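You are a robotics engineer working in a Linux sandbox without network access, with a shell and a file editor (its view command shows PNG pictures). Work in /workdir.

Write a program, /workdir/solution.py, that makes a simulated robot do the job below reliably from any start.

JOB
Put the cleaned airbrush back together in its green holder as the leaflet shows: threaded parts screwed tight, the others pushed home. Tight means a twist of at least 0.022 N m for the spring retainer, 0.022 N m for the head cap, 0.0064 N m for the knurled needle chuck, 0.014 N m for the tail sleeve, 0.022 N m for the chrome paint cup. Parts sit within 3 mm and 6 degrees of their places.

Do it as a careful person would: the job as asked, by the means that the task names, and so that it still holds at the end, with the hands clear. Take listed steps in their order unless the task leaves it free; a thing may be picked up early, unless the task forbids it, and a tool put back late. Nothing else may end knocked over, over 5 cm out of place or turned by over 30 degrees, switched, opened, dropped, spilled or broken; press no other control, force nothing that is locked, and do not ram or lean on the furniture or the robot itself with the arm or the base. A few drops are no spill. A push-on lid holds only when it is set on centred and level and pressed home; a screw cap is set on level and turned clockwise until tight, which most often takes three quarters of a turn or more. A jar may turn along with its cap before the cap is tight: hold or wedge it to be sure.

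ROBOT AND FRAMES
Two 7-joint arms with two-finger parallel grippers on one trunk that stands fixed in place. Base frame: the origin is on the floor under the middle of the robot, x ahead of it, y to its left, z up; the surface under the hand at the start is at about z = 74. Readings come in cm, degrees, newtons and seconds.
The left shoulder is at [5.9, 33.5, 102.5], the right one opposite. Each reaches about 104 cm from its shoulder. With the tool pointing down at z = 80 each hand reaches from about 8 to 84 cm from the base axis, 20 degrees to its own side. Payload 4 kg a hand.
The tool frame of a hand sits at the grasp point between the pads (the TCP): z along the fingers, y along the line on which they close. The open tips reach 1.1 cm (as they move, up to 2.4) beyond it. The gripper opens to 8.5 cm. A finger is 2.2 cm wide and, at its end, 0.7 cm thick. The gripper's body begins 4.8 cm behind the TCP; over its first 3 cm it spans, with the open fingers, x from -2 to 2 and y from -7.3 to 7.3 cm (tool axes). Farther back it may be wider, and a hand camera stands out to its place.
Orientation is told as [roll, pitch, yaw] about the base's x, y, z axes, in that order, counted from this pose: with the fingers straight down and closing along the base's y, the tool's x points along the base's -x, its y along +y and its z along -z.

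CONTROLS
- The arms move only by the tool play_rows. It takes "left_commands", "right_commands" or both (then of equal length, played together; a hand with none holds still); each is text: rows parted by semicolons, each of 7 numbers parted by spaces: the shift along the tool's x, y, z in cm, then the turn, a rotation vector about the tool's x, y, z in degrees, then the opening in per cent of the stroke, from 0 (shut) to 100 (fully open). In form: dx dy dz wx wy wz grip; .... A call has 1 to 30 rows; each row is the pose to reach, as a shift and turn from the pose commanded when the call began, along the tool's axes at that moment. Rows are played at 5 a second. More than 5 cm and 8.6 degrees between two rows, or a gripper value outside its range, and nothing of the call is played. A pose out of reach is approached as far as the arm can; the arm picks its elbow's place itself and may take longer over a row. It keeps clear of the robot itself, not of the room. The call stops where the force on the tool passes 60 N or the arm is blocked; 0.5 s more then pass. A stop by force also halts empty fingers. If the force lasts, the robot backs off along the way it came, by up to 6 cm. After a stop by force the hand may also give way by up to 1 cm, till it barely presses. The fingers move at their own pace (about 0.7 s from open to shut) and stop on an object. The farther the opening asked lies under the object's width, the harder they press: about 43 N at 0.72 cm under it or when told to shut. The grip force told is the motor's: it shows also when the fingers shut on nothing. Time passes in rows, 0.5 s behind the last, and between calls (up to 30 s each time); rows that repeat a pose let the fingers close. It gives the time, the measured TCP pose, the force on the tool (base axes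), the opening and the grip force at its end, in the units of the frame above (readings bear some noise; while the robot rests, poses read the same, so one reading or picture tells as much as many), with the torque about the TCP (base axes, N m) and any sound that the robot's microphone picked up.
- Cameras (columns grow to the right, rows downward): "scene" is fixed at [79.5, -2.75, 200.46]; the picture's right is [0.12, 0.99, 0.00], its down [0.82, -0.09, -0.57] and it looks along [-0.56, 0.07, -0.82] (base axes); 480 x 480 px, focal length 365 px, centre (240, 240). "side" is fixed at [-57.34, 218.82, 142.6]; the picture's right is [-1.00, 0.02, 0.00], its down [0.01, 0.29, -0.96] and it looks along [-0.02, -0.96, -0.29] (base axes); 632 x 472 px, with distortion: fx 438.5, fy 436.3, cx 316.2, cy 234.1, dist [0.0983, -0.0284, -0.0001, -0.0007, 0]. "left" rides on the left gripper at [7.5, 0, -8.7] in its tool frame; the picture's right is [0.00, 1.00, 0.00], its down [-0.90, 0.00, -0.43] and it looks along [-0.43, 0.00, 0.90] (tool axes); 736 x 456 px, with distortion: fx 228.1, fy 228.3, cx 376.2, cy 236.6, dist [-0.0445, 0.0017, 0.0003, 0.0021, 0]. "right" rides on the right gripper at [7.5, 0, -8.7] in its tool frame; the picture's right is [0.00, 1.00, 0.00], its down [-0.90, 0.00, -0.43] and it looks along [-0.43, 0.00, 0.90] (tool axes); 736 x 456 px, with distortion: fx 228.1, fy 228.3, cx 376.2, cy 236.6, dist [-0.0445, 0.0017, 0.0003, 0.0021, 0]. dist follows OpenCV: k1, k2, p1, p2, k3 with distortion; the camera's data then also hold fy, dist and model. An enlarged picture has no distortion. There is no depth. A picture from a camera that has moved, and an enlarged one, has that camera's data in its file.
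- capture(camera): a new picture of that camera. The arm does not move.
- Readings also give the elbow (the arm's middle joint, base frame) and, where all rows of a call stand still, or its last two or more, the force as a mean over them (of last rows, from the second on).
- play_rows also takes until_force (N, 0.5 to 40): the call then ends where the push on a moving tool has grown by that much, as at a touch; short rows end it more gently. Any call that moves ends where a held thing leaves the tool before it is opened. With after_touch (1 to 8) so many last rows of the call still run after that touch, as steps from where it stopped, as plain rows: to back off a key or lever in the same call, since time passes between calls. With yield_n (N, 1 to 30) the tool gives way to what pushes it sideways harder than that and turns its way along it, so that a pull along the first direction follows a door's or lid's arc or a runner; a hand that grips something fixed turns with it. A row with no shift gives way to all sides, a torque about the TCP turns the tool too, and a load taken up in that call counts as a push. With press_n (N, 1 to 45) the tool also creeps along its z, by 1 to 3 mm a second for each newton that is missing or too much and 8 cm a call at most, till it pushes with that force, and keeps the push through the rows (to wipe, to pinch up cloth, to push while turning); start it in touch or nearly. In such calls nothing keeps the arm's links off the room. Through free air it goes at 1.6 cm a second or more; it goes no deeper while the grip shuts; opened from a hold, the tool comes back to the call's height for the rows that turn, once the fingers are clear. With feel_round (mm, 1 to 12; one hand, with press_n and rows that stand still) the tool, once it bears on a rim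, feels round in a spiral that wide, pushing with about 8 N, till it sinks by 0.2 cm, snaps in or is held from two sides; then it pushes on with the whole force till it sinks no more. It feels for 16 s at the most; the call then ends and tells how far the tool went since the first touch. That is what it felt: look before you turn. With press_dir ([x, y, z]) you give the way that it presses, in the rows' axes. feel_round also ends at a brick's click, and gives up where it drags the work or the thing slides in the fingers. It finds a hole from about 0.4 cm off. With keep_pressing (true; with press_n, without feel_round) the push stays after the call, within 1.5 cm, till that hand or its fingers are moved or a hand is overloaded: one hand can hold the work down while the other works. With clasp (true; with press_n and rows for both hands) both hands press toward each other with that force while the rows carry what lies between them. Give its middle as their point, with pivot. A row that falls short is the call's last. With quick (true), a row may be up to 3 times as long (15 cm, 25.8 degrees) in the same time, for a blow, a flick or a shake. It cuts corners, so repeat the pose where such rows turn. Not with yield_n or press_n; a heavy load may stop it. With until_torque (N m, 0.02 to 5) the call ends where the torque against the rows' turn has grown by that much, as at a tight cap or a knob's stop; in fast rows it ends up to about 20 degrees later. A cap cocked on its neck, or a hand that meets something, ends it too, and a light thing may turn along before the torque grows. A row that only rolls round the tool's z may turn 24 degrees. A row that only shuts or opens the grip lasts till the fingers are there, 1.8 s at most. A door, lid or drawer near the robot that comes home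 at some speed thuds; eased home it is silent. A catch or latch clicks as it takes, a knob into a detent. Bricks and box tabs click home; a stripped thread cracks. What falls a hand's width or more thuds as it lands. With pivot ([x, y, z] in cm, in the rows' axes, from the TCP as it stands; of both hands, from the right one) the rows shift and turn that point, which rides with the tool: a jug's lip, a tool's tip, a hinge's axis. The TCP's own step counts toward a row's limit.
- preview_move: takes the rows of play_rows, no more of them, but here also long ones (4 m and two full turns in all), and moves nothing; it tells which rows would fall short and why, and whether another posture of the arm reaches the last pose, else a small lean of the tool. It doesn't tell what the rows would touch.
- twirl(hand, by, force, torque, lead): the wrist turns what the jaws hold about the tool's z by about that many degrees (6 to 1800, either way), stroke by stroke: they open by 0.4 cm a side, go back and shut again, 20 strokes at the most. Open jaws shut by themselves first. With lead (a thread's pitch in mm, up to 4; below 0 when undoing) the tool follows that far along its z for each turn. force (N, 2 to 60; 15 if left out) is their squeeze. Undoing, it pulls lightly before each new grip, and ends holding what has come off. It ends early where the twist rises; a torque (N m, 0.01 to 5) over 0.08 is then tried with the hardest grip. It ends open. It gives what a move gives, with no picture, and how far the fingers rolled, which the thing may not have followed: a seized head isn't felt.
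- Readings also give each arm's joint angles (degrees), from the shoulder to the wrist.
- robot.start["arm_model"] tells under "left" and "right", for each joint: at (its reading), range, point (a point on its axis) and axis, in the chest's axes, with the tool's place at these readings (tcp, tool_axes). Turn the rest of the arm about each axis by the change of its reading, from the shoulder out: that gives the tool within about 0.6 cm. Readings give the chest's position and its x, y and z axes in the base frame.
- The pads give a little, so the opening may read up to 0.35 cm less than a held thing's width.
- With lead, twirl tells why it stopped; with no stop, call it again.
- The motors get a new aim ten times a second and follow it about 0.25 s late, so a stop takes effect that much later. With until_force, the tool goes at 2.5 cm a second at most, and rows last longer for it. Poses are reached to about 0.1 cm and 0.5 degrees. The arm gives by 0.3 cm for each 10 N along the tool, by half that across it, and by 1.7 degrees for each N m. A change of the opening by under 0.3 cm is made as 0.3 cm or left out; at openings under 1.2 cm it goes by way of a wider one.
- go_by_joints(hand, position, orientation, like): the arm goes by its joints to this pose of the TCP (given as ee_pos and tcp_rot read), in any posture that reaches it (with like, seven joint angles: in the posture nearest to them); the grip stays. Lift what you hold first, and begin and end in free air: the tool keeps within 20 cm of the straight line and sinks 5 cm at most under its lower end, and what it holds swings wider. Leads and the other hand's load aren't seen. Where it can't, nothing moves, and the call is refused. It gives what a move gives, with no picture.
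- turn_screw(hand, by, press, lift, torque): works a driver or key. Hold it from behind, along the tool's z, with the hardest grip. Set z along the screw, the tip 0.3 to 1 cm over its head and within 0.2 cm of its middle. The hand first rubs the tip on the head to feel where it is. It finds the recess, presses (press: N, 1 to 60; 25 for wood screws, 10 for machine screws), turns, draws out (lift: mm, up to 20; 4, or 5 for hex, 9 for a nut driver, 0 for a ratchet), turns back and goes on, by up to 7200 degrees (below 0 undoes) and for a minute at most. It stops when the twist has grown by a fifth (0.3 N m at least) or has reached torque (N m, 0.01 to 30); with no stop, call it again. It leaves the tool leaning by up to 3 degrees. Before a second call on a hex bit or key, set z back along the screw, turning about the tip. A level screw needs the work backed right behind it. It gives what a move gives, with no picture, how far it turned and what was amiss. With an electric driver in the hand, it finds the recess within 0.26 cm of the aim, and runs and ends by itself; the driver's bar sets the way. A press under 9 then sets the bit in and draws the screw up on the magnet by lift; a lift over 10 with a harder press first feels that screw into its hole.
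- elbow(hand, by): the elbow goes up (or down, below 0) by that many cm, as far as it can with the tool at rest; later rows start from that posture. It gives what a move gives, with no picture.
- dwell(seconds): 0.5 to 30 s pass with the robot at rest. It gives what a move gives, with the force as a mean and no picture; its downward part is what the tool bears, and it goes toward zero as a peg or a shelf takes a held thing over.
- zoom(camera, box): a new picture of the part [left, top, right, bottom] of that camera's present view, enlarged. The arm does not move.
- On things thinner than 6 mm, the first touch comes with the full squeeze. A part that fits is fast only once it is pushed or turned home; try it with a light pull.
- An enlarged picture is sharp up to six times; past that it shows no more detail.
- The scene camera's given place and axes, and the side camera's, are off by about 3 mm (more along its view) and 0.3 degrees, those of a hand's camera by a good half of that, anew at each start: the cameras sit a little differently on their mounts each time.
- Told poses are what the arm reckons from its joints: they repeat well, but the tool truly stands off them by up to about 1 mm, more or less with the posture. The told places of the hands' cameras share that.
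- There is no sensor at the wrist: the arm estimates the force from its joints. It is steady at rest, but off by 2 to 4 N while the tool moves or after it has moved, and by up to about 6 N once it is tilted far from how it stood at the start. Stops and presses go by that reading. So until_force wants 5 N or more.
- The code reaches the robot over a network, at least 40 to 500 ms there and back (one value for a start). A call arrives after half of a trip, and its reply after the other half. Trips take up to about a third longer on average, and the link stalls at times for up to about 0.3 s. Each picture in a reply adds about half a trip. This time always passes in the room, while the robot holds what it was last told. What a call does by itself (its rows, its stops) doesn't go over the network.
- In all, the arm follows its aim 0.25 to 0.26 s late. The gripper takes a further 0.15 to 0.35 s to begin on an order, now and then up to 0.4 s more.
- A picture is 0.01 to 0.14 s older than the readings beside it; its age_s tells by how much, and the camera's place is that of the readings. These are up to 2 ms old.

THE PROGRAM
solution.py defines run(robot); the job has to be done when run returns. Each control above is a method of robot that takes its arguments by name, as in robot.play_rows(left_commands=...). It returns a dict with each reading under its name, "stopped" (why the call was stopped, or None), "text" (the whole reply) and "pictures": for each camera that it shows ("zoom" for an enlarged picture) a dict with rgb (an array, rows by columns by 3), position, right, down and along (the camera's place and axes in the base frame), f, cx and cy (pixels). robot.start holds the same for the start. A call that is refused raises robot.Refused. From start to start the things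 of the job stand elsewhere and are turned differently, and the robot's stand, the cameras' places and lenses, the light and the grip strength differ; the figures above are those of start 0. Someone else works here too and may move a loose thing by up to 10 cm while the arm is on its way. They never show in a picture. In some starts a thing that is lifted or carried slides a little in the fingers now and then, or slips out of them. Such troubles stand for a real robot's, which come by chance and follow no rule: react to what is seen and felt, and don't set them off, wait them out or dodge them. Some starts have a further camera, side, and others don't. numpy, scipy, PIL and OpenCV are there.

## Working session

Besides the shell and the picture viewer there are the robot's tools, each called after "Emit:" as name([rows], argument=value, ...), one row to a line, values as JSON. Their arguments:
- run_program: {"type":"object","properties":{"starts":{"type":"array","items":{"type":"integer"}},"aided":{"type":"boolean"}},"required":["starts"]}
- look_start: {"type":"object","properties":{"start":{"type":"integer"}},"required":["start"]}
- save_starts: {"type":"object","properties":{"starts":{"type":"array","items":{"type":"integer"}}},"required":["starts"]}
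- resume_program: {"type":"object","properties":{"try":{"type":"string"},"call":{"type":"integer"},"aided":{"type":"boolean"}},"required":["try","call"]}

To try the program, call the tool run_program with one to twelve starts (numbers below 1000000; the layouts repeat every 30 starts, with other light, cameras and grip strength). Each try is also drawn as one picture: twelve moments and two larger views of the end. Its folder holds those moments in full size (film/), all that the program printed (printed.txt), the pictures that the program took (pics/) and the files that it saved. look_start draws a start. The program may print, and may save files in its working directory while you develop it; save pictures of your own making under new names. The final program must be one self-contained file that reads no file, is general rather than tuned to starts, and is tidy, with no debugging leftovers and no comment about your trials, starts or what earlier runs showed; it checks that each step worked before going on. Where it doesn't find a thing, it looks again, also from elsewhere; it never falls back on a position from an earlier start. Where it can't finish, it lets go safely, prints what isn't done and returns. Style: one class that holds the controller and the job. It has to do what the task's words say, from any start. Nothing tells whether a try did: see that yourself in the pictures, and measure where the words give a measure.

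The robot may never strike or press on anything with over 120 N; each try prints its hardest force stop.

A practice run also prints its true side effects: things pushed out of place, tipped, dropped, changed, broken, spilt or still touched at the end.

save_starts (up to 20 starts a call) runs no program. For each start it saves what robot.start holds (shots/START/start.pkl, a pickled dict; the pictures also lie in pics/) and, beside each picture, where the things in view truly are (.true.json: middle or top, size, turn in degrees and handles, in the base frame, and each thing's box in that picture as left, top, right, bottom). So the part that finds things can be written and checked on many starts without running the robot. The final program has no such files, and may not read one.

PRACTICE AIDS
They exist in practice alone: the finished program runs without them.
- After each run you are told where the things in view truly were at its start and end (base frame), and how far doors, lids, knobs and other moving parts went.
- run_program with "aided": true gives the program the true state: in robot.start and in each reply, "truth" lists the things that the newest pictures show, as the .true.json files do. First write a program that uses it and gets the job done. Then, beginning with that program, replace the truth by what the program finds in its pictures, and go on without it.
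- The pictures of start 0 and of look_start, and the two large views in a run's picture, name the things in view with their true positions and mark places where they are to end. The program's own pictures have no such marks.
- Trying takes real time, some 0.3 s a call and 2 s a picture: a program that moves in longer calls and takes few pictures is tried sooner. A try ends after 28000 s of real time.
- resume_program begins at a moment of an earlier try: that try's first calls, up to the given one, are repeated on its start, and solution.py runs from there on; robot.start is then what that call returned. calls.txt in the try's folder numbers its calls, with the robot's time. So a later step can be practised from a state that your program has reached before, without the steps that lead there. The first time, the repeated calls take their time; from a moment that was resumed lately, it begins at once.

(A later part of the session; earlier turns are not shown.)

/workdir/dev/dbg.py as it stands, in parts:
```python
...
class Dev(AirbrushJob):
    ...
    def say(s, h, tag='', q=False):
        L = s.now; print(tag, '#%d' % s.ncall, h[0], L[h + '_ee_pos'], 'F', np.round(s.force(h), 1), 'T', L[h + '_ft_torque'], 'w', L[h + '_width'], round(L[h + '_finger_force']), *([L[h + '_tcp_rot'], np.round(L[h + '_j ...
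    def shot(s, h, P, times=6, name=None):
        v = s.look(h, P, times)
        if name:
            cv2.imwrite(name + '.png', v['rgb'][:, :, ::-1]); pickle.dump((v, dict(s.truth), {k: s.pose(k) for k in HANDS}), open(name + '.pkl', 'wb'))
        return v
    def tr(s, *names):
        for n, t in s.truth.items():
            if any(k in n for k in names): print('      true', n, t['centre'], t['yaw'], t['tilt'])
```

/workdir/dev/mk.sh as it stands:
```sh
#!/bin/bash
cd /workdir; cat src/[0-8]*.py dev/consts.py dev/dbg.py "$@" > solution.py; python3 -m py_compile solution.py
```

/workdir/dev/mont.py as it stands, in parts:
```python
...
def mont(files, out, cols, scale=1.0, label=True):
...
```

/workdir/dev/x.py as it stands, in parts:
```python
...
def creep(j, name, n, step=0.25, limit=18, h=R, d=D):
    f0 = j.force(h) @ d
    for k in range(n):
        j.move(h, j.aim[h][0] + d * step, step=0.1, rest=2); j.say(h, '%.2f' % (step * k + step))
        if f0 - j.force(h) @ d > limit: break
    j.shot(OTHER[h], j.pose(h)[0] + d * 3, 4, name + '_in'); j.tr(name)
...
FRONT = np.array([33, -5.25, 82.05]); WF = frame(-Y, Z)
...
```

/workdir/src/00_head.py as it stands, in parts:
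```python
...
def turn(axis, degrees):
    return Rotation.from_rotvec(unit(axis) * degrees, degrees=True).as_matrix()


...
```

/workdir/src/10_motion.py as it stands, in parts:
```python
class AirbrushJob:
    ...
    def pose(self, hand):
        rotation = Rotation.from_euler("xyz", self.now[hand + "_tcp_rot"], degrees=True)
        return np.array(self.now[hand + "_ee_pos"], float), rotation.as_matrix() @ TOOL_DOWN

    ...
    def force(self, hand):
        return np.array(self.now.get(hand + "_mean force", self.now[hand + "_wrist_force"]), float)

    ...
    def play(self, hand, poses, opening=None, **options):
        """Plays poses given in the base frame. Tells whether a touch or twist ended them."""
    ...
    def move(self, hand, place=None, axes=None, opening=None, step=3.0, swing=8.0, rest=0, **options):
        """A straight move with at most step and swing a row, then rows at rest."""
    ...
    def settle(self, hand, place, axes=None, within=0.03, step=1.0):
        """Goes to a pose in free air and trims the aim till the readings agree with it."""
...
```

```bash
cd /workdir; python3 - <<'E'
import cv2,sys; sys.path.insert(0,'dev'); from mont import mont
def c(f,b,s): return cv2.resize(cv2.imread(f)[b[1]:b[3],b[0]:b[2]],None,fx=s,fy=s,interpolation=cv2.INTER_CUBIC)
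mont([c('runs/028_start7/nozzle_w.png',(300,140,450,290),3.2),c('runs/028_start7/w45.png',(300,140,450,290),3.2),c('runs/028_start7/s0.png',(310,80,470,320),2),
c('runs/029_start7/nozzle_in.png',(310,130,470,290),3),c('runs/030_start7/narrow.png',(270,170,510,410),2),c('runs/030_start7/nozzle_in.png',(310,130,470,290),3)],'v/a.png',3)
E
```

```text
(no output)
```

View /workdir/v/a.png

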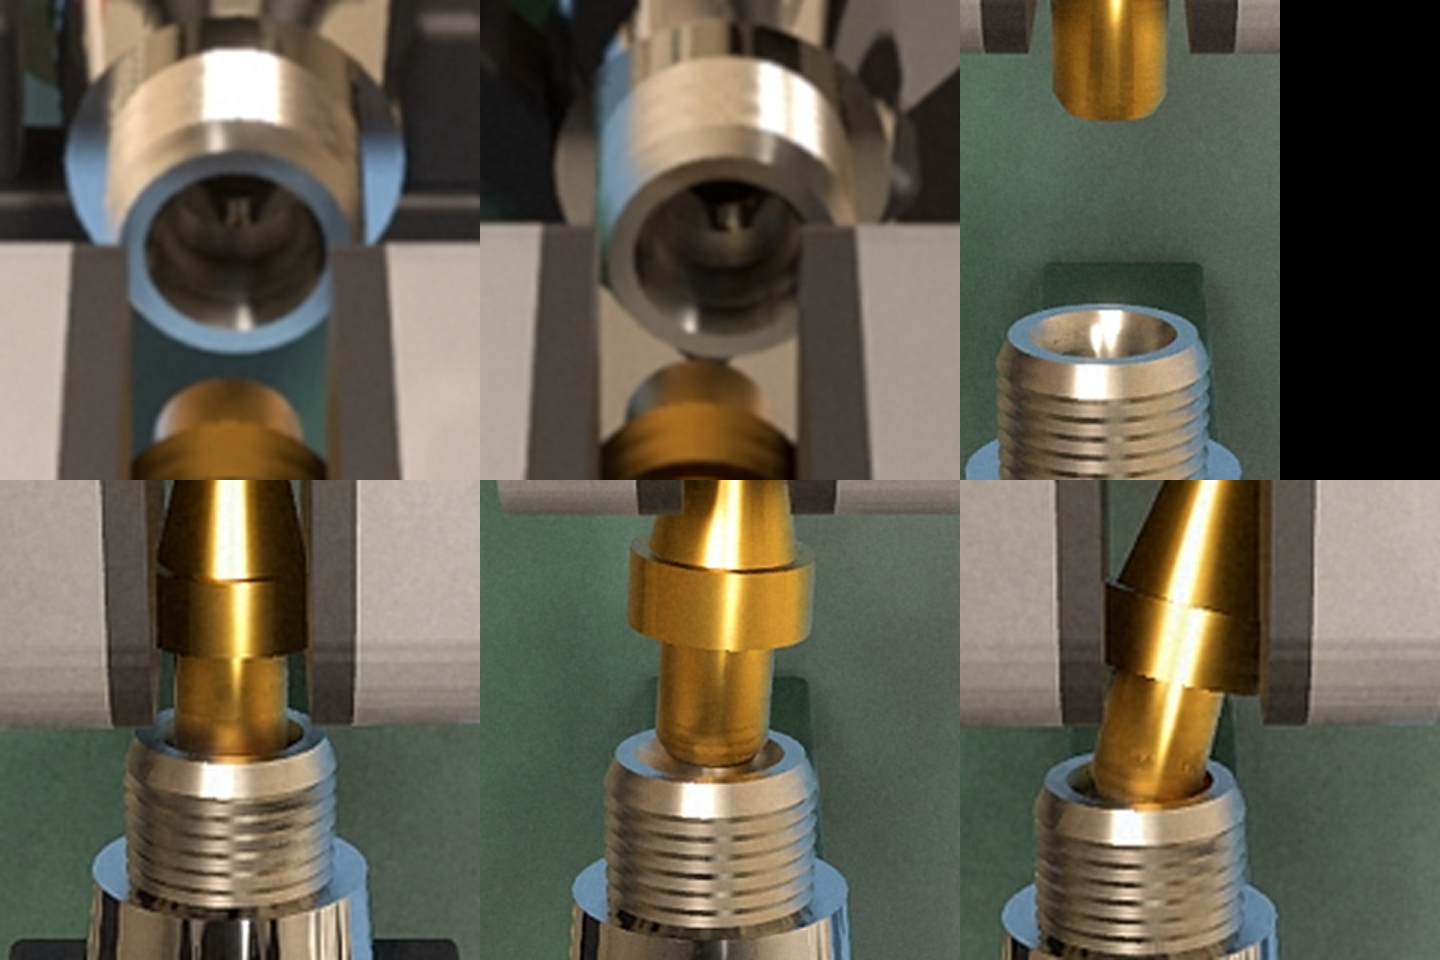

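```bash
cd /workdir; cat > dev/e1.py <<'E'
def run(robot):
    j = Dev(robot); j.opening = {L: 0.3, R: 0}
    P = np.array([32.96, -2.0, 82.02])
    for dx, dz in ((0, 0), (0, 0.08), (0, -0.08), (-0.08, 0), (0.06, 0)):
        j.settle(L, P + [dx, 0, dz], WF, within=0.02); j.say(L, f'--- {dx} {dz}'); j.shot(R, FRONT, 6, f's{dx}_{dz}')
        for k in range(3):
            j.move(L, j.aim[L][0] - Y * 0.35, step=0.1, rest=2); j.say(L); print('         R', j.pose(R)[0], j.force(R))
        j.shot(R, FRONT, 6, f't{dx}_{dz}')
        if j.sounds or j.force(L)[1] < 9: break
        j.move(L, P, step=0.2)
    creep(j, 'nozzle', 14, 0.2, 24, L, -Y)
E
dev/mk.sh dev/x.py dev/e1.py
```

```text
(no output)
```

Emit:
resume_program(try="runs/028_start7", call=505, aided=true)

```text
start 7: the program ran to its end; ended at 1111 s after 84 calls; force stops 0; side effects: ab body is still touched; ab nozzle is still touched; picture: runs/031_start7/film.png
truly, at the start (base frame, cm): airbrush holder middle [43.0, -11.5, 78.5], turned -90.0 degrees; bare airbrush barrel middle [32.7, -11.8, 75.5], turned 0.0 degrees; return spring middle [46.5, -23.0, 77.0], turned -90.0 degrees; trigger button middle [32.5, -23.0, 77.1], turned -90.0 degrees; needle tube middle [39.5, -23.0, 77.1], turned -90.0 degrees; spring retainer middle [32.5, -30.0, 76.9], turned -90.0 degrees; brass nozzle middle [36.0, 0.0, 77.3], turned -90.0 degrees; head cap middle [44.0, 0.0, 77.2], turned -90.0 degrees; long needle middle [39.5, -36.9, 80.8], turned -90.0 degrees; knurled needle chuck middle [39.5, -30.0, 77.1], turned -90.0 degrees; tail sleeve middle [46.5, -30.0, 77.7], turned -90.0 degrees; chrome paint cup middle [41.3, 6.8, 76.0], turned 75.0 degrees; paint cup lid middle [53.5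, -14.4, 75.8], turned -143.0 degrees; airbrush board middle [42.0, -11.5, 76.7], turned -90.0 degrees; airbrush leaflet middle [70.2, -2.8, 87.3], turned -98.0 degrees; orange t-shirt middle [67.3, -65.2, 77.6], its own corners (two of the hem, then the upper outer ends) [[67.8, -73.1, 74.5], [66.9, -65.9, 74.5], [77.1, -60.2, 74.5], [59.6, -70.7, 74.5]], the middle of its top edge [69.6, -56.8, 74.9], 21% lying open
truly, at the end (base frame, cm): airbrush holder middle [32.9, -10.4, 78.6], turned -91.0 degrees; bare airbrush barrel middle [32.9, -10.0, 80.7], turned -89.0 degrees; trigger button middle [32.9, -10.5, 83.3], turned -92.0 degrees; needle tube middle [32.9, -13.1, 82.1], turned 142.0 degrees; spring retainer middle [32.9, -13.7, 82.1], turned 7.0 degrees; brass nozzle middle [33.1, -5.2, 81.8], turned 90.0 degrees; head cap middle [43.9, -0.1, 77.2], turned -90.0 degrees; knurled needle chuck middle [39.4, -30.1, 77.1], turned -90.0 degrees; tail sleeve middle [46.4, -30.1, 77.7], turned -90.0 degrees; chrome paint cup middle [41.1, 6.8, 76.1], turned 77.0 degrees; paint cup lid middle [53.4, -14.5, 75.8], turned -143.0 degrees; airbrush board middle [41.9, -11.6, 76.7], turned -90.0 degrees; airbrush leaflet middle [70.2, -2.8, 87.3], turned -98.0 degrees
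 -0.64] w 0.68 40
 #38 l [32.98, -2.31, 81.92] F [3.2 6.3 0.3] T [0.32, -0.04, -0.7] w 0.68 39
         R [33.09 -9.26 83.94] [ 1.36 -0.5  -1.64]
 #39 l [33.01, -2.54, 81.89] F [2.9 9.3 0.6] T [0.35, -0.01, -0.68] w 0.68 40
         R [33.09 -9.34 83.94] [ 1.94 -2.15 -1.79]
 #40 l [33.03, -2.57, 81.91] F [ 1.5 17.5  0.7] T [0.3, 0.03, -0.73] w 0.68 40
         R [33.11 -9.38 83.94] [ 2.06 -2.91 -1.67]
--- -0.08 0 #50 l [32.95, -2.04, 82.0] F [3.2 5.9 0.6] T [0.37, -0.04, -0.79] w 0.68 40
 #52 l [32.88, -2.34, 82.03] F [3.4 7.4 1. ] T [0.49, 0.03, -0.69] w 0.68 40
         R [33.09 -9.27 83.93] [ 1.24 -0.42 -1.42]
 #53 l [32.9, -2.54, 82.0] F [ 3.4 11.8  1.2] T [0.39, 0.02, -0.8] w 0.68 39
         R [33.08 -9.36 83.94] [ 1.6  -2.03 -1.7 ]
 #54 l [32.93, -2.62, 82.01] F [ 2.  15.6  2.2] T [0.4, -0.01, -0.7] w 0.68 40
         R [33.08 -9.37 83.94] [ 1.72 -2.41 -1.7 ]
--- 0.06 0 #64 l [33.01, -2.05, 82.07] F [2.1 6.9 0.8] T [0.36, -0.04, -0.53] w 0.68 39
 #66 l [33.03, -2.31, 82.07] F [2.3 6.5 1.5] T [0.62, -0.07, -0.53] w 0.68 39
         R [33.08 -9.26 83.95] [ 0.54 -0.55 -1.21]
 #67 l [33.09, -2.54, 82.05] F [2.8 9.9 2.4] T [0.63, -0.13, -0.65] w 0.68 40
         R [33.06 -9.36 83.94] [ 0.38 -1.61 -0.87]
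 #68 l [33.09, -2.57, 82.05] F [ 1.5 18.3  3.9] T [0.57, -0.13, -0.67] w 0.68 40
         R [33.07 -9.38 83.94] [ 0.64 -2.29 -0.83]
0.20 #71 l [32.96, -2.14, 82.01] F [2.6 6.1 0.6] T [0.42, -0.02, -0.54] w 0.68 40
0.40 #72 l [32.88, -2.35, 82.03] F [0.4 6.  0.5] T [0.42, -0.03, -0.61] w 0.68 40
0.60 #73 l [32.93, -2.46, 82.01] F [-0.2  7.7  1.4] T [0.48, -0.02, -0.59] w 0.68 40
0.80 #74 l [32.92, -2.57, 82.01] F [-0.2 10.9  2.2] T [0.49, -0.03, -0.73] w 0.68 39
1.00 #75 l [32.94, -2.62, 82.01] F [-0.6 13.4  2.5] T [0.47, -0.02, -0.64] w 0.68 40
1.20 #76 l [32.94, -2.68, 82.01] F [-1.8 18.8  4.2] T [0.3, 0.0, -0.56] w 0.68 40
1.40 #77 l [32.95, -2.74, 82.03] F [-1.2 23.3  3.8] T [0.3, -0.01, -0.73] w 0.68 39
1.60 #78 l [32.95, -2.86, 81.99] F [-0.4 24.   4.4] T [0.25, -0.06, -0.7] w 0.68 40
1.80 #79 l [32.97, -3.05, 81.87] F [ 0.2 23.6  2.1] T [0.37, -0.06, -0.86] w 0.68 39
2.00 #80 l [33.01, -3.24, 81.8] F [ 0.4 24.6  2.2] T [0.39, -0.09, -0.94] w 0.68 39
2.20 #81 l [33.03, -3.35, 81.81] F [ 0.4 26.4  0.6] T [0.3, -0.05, -0.83] w 0.68 40
2.40 #82 l [33.03, -3.51, 81.8] F [-0.2 27.8  0.3] T [0.38, -0.13, -0.85] w 0.68 40
2.60 #83 l [33.04, -3.55, 81.81] F [-0.5 30.1  1.2] T [0.36, -0.11, -0.81] w 0.68 39
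      true brass nozzle [33.1, -5.2, 81.8] 90.0 113
```

```bash
cd /workdir; head -16 runs/031_start7/printed.txt; python3 - <<'E'
import cv2,sys; sys.path.insert(0,'dev'); from mont import mont
def c(f,b,s): return cv2.resize(cv2.imread(f)[b[1]:b[3],b[0]:b[2]],None,fx=s,fy=s,interpolation=cv2.INTER_CUBIC)
n=['0_0','0_0.08','0_-0.08','-0.08_0','0.06_0']
mont([c(f'runs/031_start7/{p}{k}.png',(310,110,470,330),1.8) for p in 'st' for k in n],'v/a.png',5)
E
```

```text
--- 0 0 #8 l [32.92, -1.99, 82.01] F [2.8 6.  0.6] T [0.42, -0.05, -0.59] w 0.68 39
 #10 l [32.89, -2.33, 82.02] F [1.2 7.4 1.1] T [0.38, -0.03, -0.6] w 0.68 39
         R [33.15 -9.27 83.94] [1.33 0.85 0.32]
 #11 l [32.89, -2.49, 82.02] F [ 1.2 11.1  1.9] T [0.38, -0.06, -0.65] w 0.68 39
         R [33.13 -9.31 83.94] [1.78 0.27 0.45]
 #12 l [32.91, -2.61, 82.03] F [ 0.4 18.2  3.6] T [0.42, -0.05, -0.69] w 0.68 40
         R [33.14 -9.33 83.94] [ 1.97 -0.57  0.47]
--- 0 0.08 #22 l [32.99, -1.97, 82.16] F [2.4 6.3 1. ] T [0.3, -0.03, -0.54] w 0.68 40
 #24 l [32.92, -2.33, 82.13] F [2.  6.4 0.4] T [0.44, -0.02, -0.62] w 0.68 40
         R [33.12 -9.31 83.94] [1.36 0.6  0.35]
 #25 l [32.89, -2.45, 82.14] F [ 2.  10.9  2.1] T [0.57, -0.05, -0.7] w 0.68 40
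         R [33.12 -9.33 83.94] [ 1.41 -1.29 -1.19]
 #26 l [32.93, -2.58, 82.15] F [ 0.  17.4  3. ] T [0.48, -0.05, -0.66] w 0.68 40
         R [33.13 -9.35 83.94] [ 1.59 -1.73 -1.46]
--- 0 -0.08 #36 l [32.96, -1.95, 81.9] F [3.5 6.6 0.8] T [0.45, -0.14, -0.64] w 0.68 40
 #38 l [32.98, -2.31, 81.92] F [3.2 6.3 0.3] T [0.32, -0.04, -0.7] w 0.68 39
```

View /workdir/v/a.png

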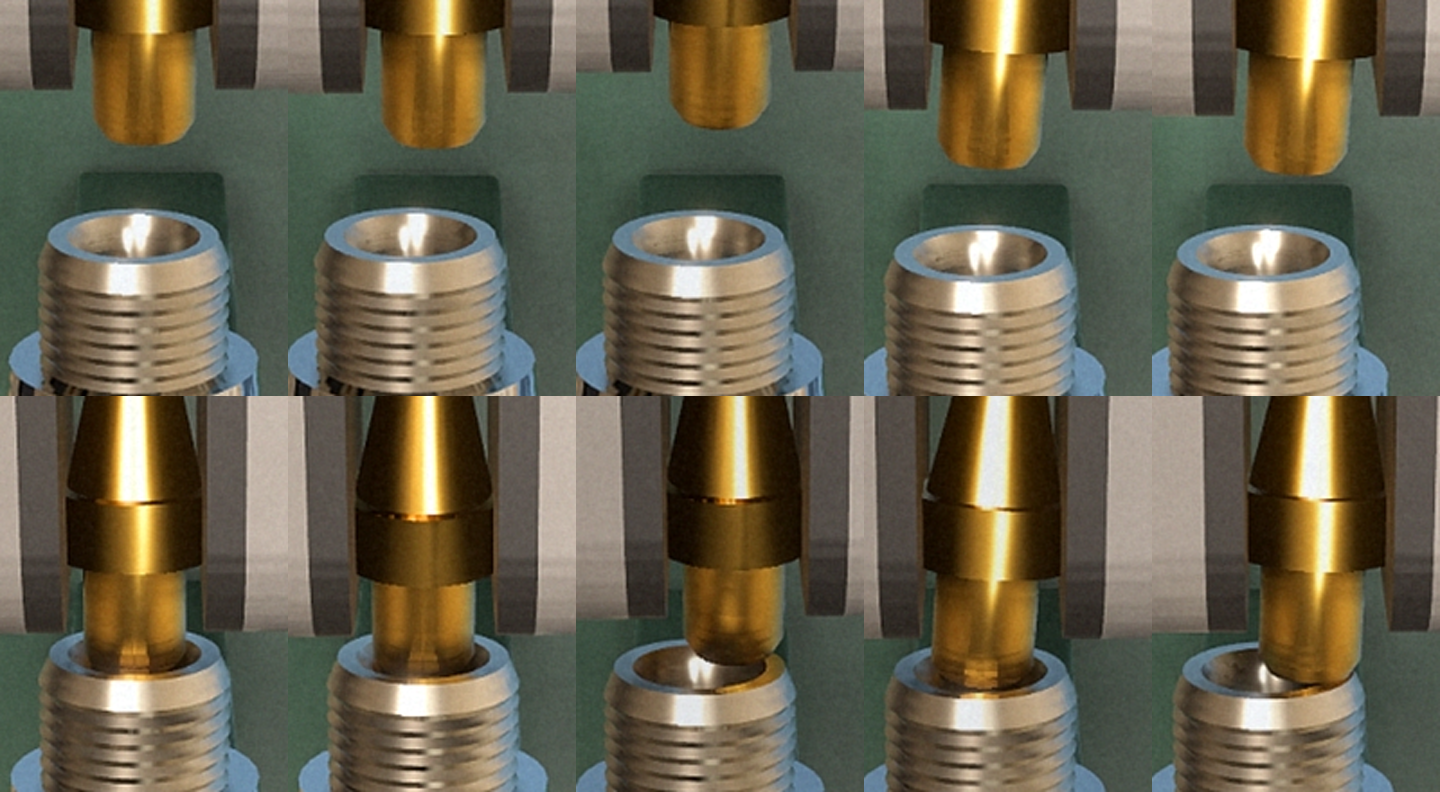

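```bash
cd /workdir; cat > dev/e1.py <<'E'
def run(robot):
    j = Dev(robot); j.opening = {L: 0.3, R: 0}
    P = np.array([32.9, -2.0, 82.08])
    j.settle(L, P, WF, within=0.02); j.say(L, 'start')
    j.move(L, j.aim[L][0] - Y * 0.8, step=0.1, rest=2); j.say(L, 'in'); j.tr('nozzle', 'barrel')
    for a in (12, -12, 12, -12, 0):
        j.move(L, None, turn(Y, a) @ WF, swing=6, rest=1); j.say(L, 'roll'); j.tr('nozzle')
    j.shot(R, FRONT, 6, 'a')
    P1 = j.aim[L][0]
    j.play(L, [(P1 + 0.12 * np.array([np.cos(t), 0, np.sin(t)]), WF) for t in np.radians(np.arange(0, 720, 45))] + [(P1, WF)] * 3); j.say(L, 'circled'); j.tr('nozzle', 'barrel')
    j.shot(R, FRONT, 6, 'b')
    j.move(L, rest=3, press_n=14, feel_round=2); j.say(L, 'felt'); j.tr('nozzle', 'barrel')
    j.shot(R, FRONT, 6, 'c')
E
dev/mk.sh dev/x.py dev/e1.py
```

```text
(no output)
```

Emit:
resume_program(try="runs/028_start7", call=505, aided=true)

```text
start 7: the program ran to its end; ended at 1032 s after 19 calls; force stops 0; side effects: ab body is still touched; ab trigger is still touched; ab nozzle is still touched; picture: runs/032_start7/film.png
truly, at the start (base frame, cm): airbrush holder middle [43.0, -11.5, 78.5], turned -90.0 degrees; bare airbrush barrel middle [32.7, -11.8, 75.5], turned 0.0 degrees; return spring middle [46.5, -23.0, 77.0], turned -90.0 degrees; trigger button middle [32.5, -23.0, 77.1], turned -90.0 degrees; needle tube middle [39.5, -23.0, 77.1], turned -90.0 degrees; spring retainer middle [32.5, -30.0, 76.9], turned -90.0 degrees; brass nozzle middle [36.0, 0.0, 77.3], turned -90.0 degrees; head cap middle [44.0, 0.0, 77.2], turned -90.0 degrees; long needle middle [39.5, -36.9, 80.8], turned -90.0 degrees; knurled needle chuck middle [39.5, -30.0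, 77.1], turned -90.0 degrees; tail sleeve middle [46.5, -30.0, 77.7], turned -90.0 degrees; chrome paint cup middle [41.3, 6.8, 76.0], turned 75.0 degrees; paint cup lid middle [53.5, -14.4, 75.8], turned -143.0 degrees; airbrush board middle [42.0, -11.5, 76.7], turned -90.0 degrees; airbrush leaflet middle [70.2, -2.8, 87.3], turned -98.0 degrees; orange t-shirt middle [67.3, -65.2, 77.6], its own corners (two of the hem, then the upper outer ends) [[67.8, -73.1, 74.5], [66.9, -65.9, 74.5], [77.1, -60.2, 74.5], [59.6, -70.7, 74.5]], the middle of its top edge [69.6, -56.8, 74.9], 21% lying open
truly, at the end (base frame, cm): airbrush holder middle [32.9, -9.9, 78.5], turned -90.0 degrees; bare airbrush barrel middle [32.9, -9.6, 80.6], turned -149.0 degrees; trigger button middle [32.9, -10.0, 83.3], turned -91.0 degrees; needle tube middle [32.9, -12.7, 82.0], turned 91.0 degrees; spring retainer middle [32.8, -13.2, 82.0], turned 5.0 degrees; brass nozzle middle [32.9, -4.6, 82.1], turned 171.0 degrees; head cap middle [43.9, 0.0, 77.2], turned -90.0 degrees; knurled needle chuck middle [39.4, -30.0, 77.1], turned -90.0 degrees; tail sleeve middle [46.4, -30.0, 77.7], turned -90.0 degrees; chrome paint cup middle [41.2, 6.8, 76.1], turned 77.0 degrees; paint cup lid middle [53.4, -14.5, 75.8], turned -143.0 degrees; airbrush board middle [41.9, -11.5, 76.7], turned -90.0 degrees; airbrush leaflet middle [70.2, -2.8, 87.3], turned -98.0 degrees
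start #8 l [32.92, -1.97, 82.07] F [2.3 5.2 0.3] T [0.42, 0.0, -0.54] w 0.68 40
in #9 l [32.89, -2.54, 82.05] F [ 1.4 12.8  1.9] T [0.39, 0.0, -0.57] w 0.68 40
      true bare airbrush barrel [32.9, -9.5, 80.6] -170.0 90
      true brass nozzle [32.9, -4.4, 82.1] -105.0 90
roll #10 l [32.91, -2.56, 82.05] F [ 2.5 11.3  2.6] T [0.55, -0.05, -0.87] w 0.68 39
      true brass nozzle [32.9, -4.5, 82.1] -3.0 90
roll #11 l [32.92, -2.59, 82.04] F [ 2.1 11.7  2. ] T [0.5, 0.07, -0.59] w 0.68 40
      true brass nozzle [32.9, -4.5, 82.1] -179.0 90
roll #12 l [32.91, -2.63, 82.06] F [ 1.4 11.7  2.7] T [0.5, 0.08, -0.57] w 0.68 39
      true brass nozzle [32.9, -4.5, 82.1] -3.0 90
roll #13 l [32.91, -2.64, 82.05] F [ 2.8 11.7  1.1] T [0.45, -0.12, -0.6] w 0.68 39
      true brass nozzle [32.9, -4.5, 82.1] -179.0 90
roll #14 l [32.91, -2.65, 82.05] F [ 2.5 11.6  1.6] T [0.35, -0.1, -0.9] w 0.68 40
      true brass nozzle [32.9, -4.5, 82.1] -98.0 90
circled #16 l [32.91, -2.66, 82.05] F [ 2.4 11.8  1.7] T [0.38, -0.09, -0.87] w 0.68 39
      true bare airbrush barrel [32.9, -9.5, 80.6] -174.0 90
      true brass nozzle [32.9, -4.5, 82.1] -101.0 90
   >> 18 the left tool went since the first touch: [0.03, -0.11, 0.03]
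felt #18 l [32.94, -2.75, 82.05] F [ 2.  14.2  2.9] T [0.55, 0.01, -0.81] w 0.68 39
      true bare airbrush barrel [32.9, -9.6, 80.6] -145.0 90
      true brass nozzle [32.9, -4.6, 82.1] 173.0 90
```

```bash
cd /workdir; ls; ls runs | tail -5; cat src/00_head.py src/10_motion.py
```

```text
__pycache__
dev
pics
runs
shots
solution.py
src
start0
v
028_start7
029_start7
030_start7
031_start7
032_start7
"""Puts the airbrush back together in its holder, in the order of the leaflet.

Lengths are in cm, angles in degrees and forces in N; places are in the base
frame unless a name or comment says otherwise.
"""
import warnings

import cv2
import numpy as np
from scipy import ndimage, optimize
from scipy.spatial.transform import Rotation

X, Y, Z = np.eye(3)
HANDS = ("left", "right")
OTHER = {"left": "right", "right": "left"}
SIDE = {"left": 1, "right": -1}
TOOL_DOWN = np.diag([-1.0, 1.0, -1.0])
STROKE = 8.5
ELBOW_ROOM = 60
CAMERA_AT = np.array([7.5, 0.0, -8.7])
CAMERA_AXES = np.array([[0.0, 1.0, 0.0], [-0.9026, 0.0, -0.4305], [-0.4305, 0.0, 0.9026]]).T


class Trouble(Exception):
    """A step did not work out."""


def unit(v):
    v = np.asarray(v, float)
    return v / np.linalg.norm(v)


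def turn(axis, degrees):
    return Rotation.from_rotvec(unit(axis) * degrees, degrees=True).as_matrix()


def frame(z, x):
    """The axes whose z is the one given and whose x lies nearest to the one given."""
    z = unit(z)
    x = unit(np.asarray(x, float) - z * np.dot(x, z))
    return np.stack([x, np.cross(z, x), z], axis=1)


def angle_between(a, b):
    return float(np.degrees(np.arccos(np.clip(unit(a) @ unit(b), -1, 1))))


def tip_reach(width):
    """How far the finger tips stand beyond the TCP at this opening."""
    return np.sqrt(5.7 ** 2 - (width / 2 - 0.535) ** 2) - 3.28


class AirbrushJob:
    """The two arms, their cameras and the steps of the job."""

    def __init__(self, robot):
        self.robot = robot
        self.now = robot.start
        self.aim = {h: self.pose(h) for h in HANDS}
        self.opening = {h: min(STROKE, self.width(h)) for h in HANDS}
        self.mount = {h: np.zeros(6) for h in HANDS}
        self.lens = {h: robot.start["pictures"][h] for h in HANDS}
        self.arm = {h: self.arm_sizes(h) for h in HANDS}
        self.sounds = []

    # ------------------------------------------------------------------ readings

    def call(self, control, **arguments):
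        reply = getattr(self.robot, control)(**arguments)
        if "left_ee_pos" in reply:
            self.now = reply
        self.sounds += [line for line in reply["text"].splitlines() if line.startswith("heard")]
        return reply

    def pose(self, hand):
        rotation = Rotation.from_euler("xyz", self.now[hand + "_tcp_rot"], degrees=True)
        return np.array(self.now[hand + "_ee_pos"], float), rotation.as_matrix() @ TOOL_DOWN

    def width(self, hand):
        return self.now[hand + "_width"]

    def force(self, hand):
        return np.array(self.now.get(hand + "_mean force", self.now[hand + "_wrist_force"]), float)

    # ------------------------------------------------------------------ postures

    def arm_sizes(self, hand):
        model = self.robot.start["arm_model"][hand]
        points = np.array(model["point"]) + self.robot.start["chest position"]
        tcp = np.array(model["tcp"]) + self.robot.start["chest position"]
        lengths = np.linalg.norm([points[3] - points[1], points[5] - points[3], tcp - points[5]], axis=1)
        tool = self.link_axes(hand, model["at"])[-1].T @ np.array(model["tool_axes"]).T
        return dict(shoulder=points[1], lengths=lengths, range=np.array(model["range"]), tool=np.round(tool))

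    @staticmethod
    def link_axes(hand, joints):
        """The axes of the upper arm, the forearm and the hand."""
        q = np.array(joints, float) * [-SIDE[hand], 1, SIDE[hand], 1, SIDE[hand], 1, SIDE[hand]]
        upper = Rotation.from_euler("ZYZ", q[:3], degrees=True).as_matrix()
        fore = upper @ turn(Y, q[3])
        return upper, fore, fore @ Rotation.from_euler("ZYZ", q[4:], degrees=True).as_matrix()

    def arm_points(self, hand, joints):
        """Elbow, wrist and TCP, and the tool's axes."""
        arm, links = self.arm[hand], self.link_axes(hand, joints)
        steps = [axes[:, 2] * length for axes, length in zip(links, arm["lengths"])]
        return arm["shoulder"] + np.cumsum(steps, axis=0), links[-1] @ arm["tool"]

    def postures(self, hand, place, axes):
        """Joint angles that reach a pose with the elbow high and the wrist bent back, each with a cost.

        With the wrist bent back, a level hand has its camera on top in the middle of the last joint's range.
        """
        arm, side = self.arm[hand], SIDE[hand]
        upper, fore, tool = arm["lengths"]
        line = place - axes[:, 2] * tool - arm["shoulder"]
        span = np.linalg.norm(line)
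        cosine = (span ** 2 - upper ** 2 - fore ** 2) / (2 * upper * fore)
        if abs(cosine) > 0.97:
            return []
        along = (span ** 2 + upper ** 2 - fore ** 2) / (2 * span)
        high = frame(line, Z)[:, 0] * np.sqrt(upper ** 2 - along ** 2)
        found = []
        for swivel in range(-60, 61, 5):
            elbow = unit(line) * along + turn(line, swivel) @ high
            if (arm["shoulder"] + elbow)[2] < 100 or side * (arm["shoulder"] + elbow)[1] > ELBOW_ROOM:
                continue
            first = frame(elbow, line - elbow)
            second = first @ turn(Y, np.degrees(np.arccos(cosine)))
            wrist = self.zyz(second.T @ axes @ arm["tool"].T) * [1, -1, 1] + [180, 0, 180]
            q = np.r_[self.zyz(first), np.degrees(np.arccos(cosine)), wrist]
            q = (q * [-side, 1, side, 1, side, 1, side] + 180) % 360 - 180
            margin = np.minimum(q - arm["range"][:, 0], arm["range"][:, 1] - q)
            if margin.min() > 1 and q[4] > 0:
                cost = (swivel / 40) ** 2 + np.sum(np.maximum(0, 1 - margin / 35) ** 2) * 4 + max(0, 1 + q[5] / 25) * 2
                found.append((cost, q))
        return found

    @staticmethod
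    def zyz(m):
        return np.degrees([np.arctan2(m[1, 2], m[0, 2]), np.arccos(np.clip(m[2, 2], -1, 1)), np.arctan2(m[2, 1], -m[2, 0])])

    def joints(self, hand):
        return np.array(self.now[hand + "_joint angles"], float)

    def best_posture(self, hand, place, axes, roll=0):
        """The cheapest posture, with room to roll the tool that far either way."""
        options = [(cost + np.abs(q - self.joints(hand)).max() / 300, tuple(q))
                   for cost, q in self.postures(hand, place, axes) if abs(q[6]) + roll < 172]
        return min(options) if options else (np.inf, None)

    # -------------------------------------------------------------------- moving

    def play(self, hand, poses, opening=None, **options):
        """Plays poses given in the base frame. Tells whether a touch or twist ended them."""
        if opening is not None:
            self.opening[hand] = float(np.clip(opening, 0, STROKE))
        for first in range(0, len(poses), 30):
            (place, axes), batch = self.aim[hand], poses[first:first + 30]
            rows = [[*(axes.T @ (p - place)), *Rotation.from_matrix(axes.T @ r).as_rotvec(degrees=True),
                     self.opening[hand] / STROKE * 100] for p, r in batch]
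            text = ";".join(" ".join(f"{value:.4f}" for value in row) for row in rows)
            reply = self.call("play_rows", **{hand + "_commands": text}, **options)
            short = f"{hand} hand out of reach" in reply["text"]
            if short or reply["stopped"] or "press_n" in options:
                self.aim[hand] = self.pose(hand)
            else:
                self.aim[hand] = batch[-1]
            if short:
                raise Trouble(f"the {hand} hand can't reach its aim")
            if reply["stopped"]:
                if "as was asked" not in reply["stopped"]:
                    raise Trouble(reply["stopped"])
                return True
        return False

    def move(self, hand, place=None, axes=None, opening=None, step=3.0, swing=8.0, rest=0, **options):
        """A straight move with at most step and swing a row, then rows at rest."""
        start, start_axes = self.aim[hand]
        place = start if place is None else np.array(place, float)
        axes = start_axes if axes is None else axes
        rotation = Rotation.from_matrix(start_axes.T @ axes).as_rotvec(degrees=True)
        count = int(np.ceil(max(np.linalg.norm(place - start) / step, np.linalg.norm(rotation) / swing, 1e-6)))
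        shares = list(np.arange(1, count + 1) / count) + [1.0] * rest
        poses = [(start + (place - start) * s, start_axes @ Rotation.from_rotvec(rotation * s, degrees=True).as_matrix())
                 for s in shares]
        return self.play(hand, poses, opening, **options)

    def settle(self, hand, place, axes=None, within=0.03, step=1.0):
        """Goes to a pose in free air and trims the aim till the readings agree with it."""
        place = np.array(place, float)
        axes = self.aim[hand][1] if axes is None else axes
        self.move(hand, place, axes, step=step, rest=2)
        for _ in range(7):
            at, at_axes = self.pose(hand)
            slant = Rotation.from_matrix(axes @ at_axes.T)
            if np.linalg.norm(place - at) <= within and np.degrees(slant.magnitude()) < 0.35:
                break
            aim, aim_axes = self.aim[hand]
            self.move(hand, aim + 0.7 * (place - at), Rotation.from_rotvec(slant.as_rotvec() * 0.7).as_matrix() @ aim_axes, rest=2)

    def hop(self, hand, posture, pose=None):
        """One move by the joints into a posture."""
        points, axes = self.arm_points(hand, posture)
        place, axes = pose or (points[2], axes)
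        with warnings.catch_warnings():
            warnings.simplefilter("ignore")
            angles = Rotation.from_matrix(axes @ TOOL_DOWN).as_euler("xyz", degrees=True)
        try:
            reply = self.call("go_by_joints", hand=hand, position=place.tolist(), orientation=angles.tolist(),
                              like=[float(q) for q in posture])
        except self.robot.Refused as refusal:
            raise Trouble(str(refusal))
        self.aim[hand] = self.pose(hand) if reply["stopped"] else (place, axes)
        if reply["stopped"]:
            raise Trouble(reply["stopped"])

    def travel(self, hand, place, axes, roll=0, splits=2):
        """Goes through free air by the joints, by way of the middle where the tool would sag or stray."""
        place = np.array(place, float)
        posture = self.best_posture(hand, place, axes, roll)[1]
        if posture is None:
            raise Trouble(f"no posture of the {hand} arm reaches {np.round(place)}")
        (start, start_axes), here = self.pose(hand), self.joints(hand)
        shares = np.linspace(0, 1, 9)[:, None]
        path = np.array([self.arm_points(hand, q)[0][2] for q in here + (posture - here) * shares])
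        stray = np.linalg.norm(path - start - (place - start) * shares, axis=1).max()
        if splits and (stray > 12 or path[:, 2].min() < min(start[2], place[2]) - 2.5):
            halfway = self.arm_points(hand, (here + posture) / 2)[1]
            self.travel(hand, (start + place) / 2, halfway, splits=splits - 1)
            self.travel(hand, place, axes, roll, splits - 1)
        else:
            self.hop(hand, posture, (place, axes))

    def bend_wrist_back(self, hand):
        """Straightens the wrist high above the table and bends it the other way."""
        place, axes = np.array([36.0, 24.0 * SIDE[hand], 104.0]), TOOL_DOWN
        back = np.array(self.best_posture(hand, place, axes)[1])
        ahead = back * [1, 1, 1, 1, 1, -1, 1] - [0, 0, 0, 0, 180, 0, 180]
        ahead[6] = np.clip((ahead[6] + 180) % 360 - 180, -165, 165)
        if self.joints(hand)[5] > 0:
            self.hop(hand, ahead)
            self.hop(hand, np.r_[ahead[:5], 25, ahead[6]])
            self.hop(hand, np.r_[back[:5], -25, back[6]])
        self.hop(hand, back, (place, axes))

    def set_opening(self, hand, opening):
        self.move(hand, opening=opening)

    # ------------------------------------------------------------------- cameras

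    def mounted(self, hand, place, axes, mount=None):
        """A hand camera's told place and axes, corrected for how it sits on its mount."""
        mount = self.mount[hand] if mount is None else mount
        return place + axes @ mount[:3], axes @ Rotation.from_rotvec(mount[3:], degrees=True).as_matrix()

    def as_view(self, hand, picture):
        told = np.array(picture["position"], float), frame(picture["along"], picture["right"])
        place, axes = self.mounted(hand, *told)
        return dict(rgb=picture["rgb"], place=place, axes=axes, told=told, dist=picture.get("dist"),
                    focal=np.array([picture["f"], picture.get("fy", picture["f"])]),
                    centre=np.array([picture["cx"], picture["cy"]]))

    @staticmethod
    def project(view, points):
        local = (np.asarray(points, float) - view["place"]) @ view["axes"]
        flat = local[..., :2] / np.maximum(local[..., 2:], 1e-3)
        if view["dist"] is not None:
            k1, k2, p1, p2, k3 = view["dist"]
            x, y = flat[..., 0], flat[..., 1]
            r2 = x * x + y * y
            radial = 1 + r2 * (k1 + r2 * (k2 + r2 * k3))
            flat = np.stack([x * radial + 2 * p1 * x * y + p2 * (r2 + 2 * x * x),
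                             y * radial + p1 * (r2 + 2 * y * y) + 2 * p2 * x * y], axis=-1)
        return flat * view["focal"] + view["centre"]

    def look(self, hand, point=None, times=6.0):
        """A picture of a hand's camera: the whole, or enlarged around a point."""
        if point is None:
            return self.as_view(hand, self.call("capture", camera=hand)["pictures"][hand])
        place, axes = self.pose(hand)
        lens = dict(self.lens[hand], position=place + axes @ CAMERA_AT,
                    right=axes @ CAMERA_AXES[:, 0], along=axes @ CAMERA_AXES[:, 2])
        size = np.array(lens["rgb"].shape[1::-1])
        half = size / times / 2
        middle = np.clip(self.project(self.as_view(hand, lens), point), half, size - half)
        box = [int(round(value)) for value in (*(middle - half), *(middle + half))]
        return self.as_view(hand, self.call("zoom", camera=hand, box=box)["pictures"]["zoom"])
```

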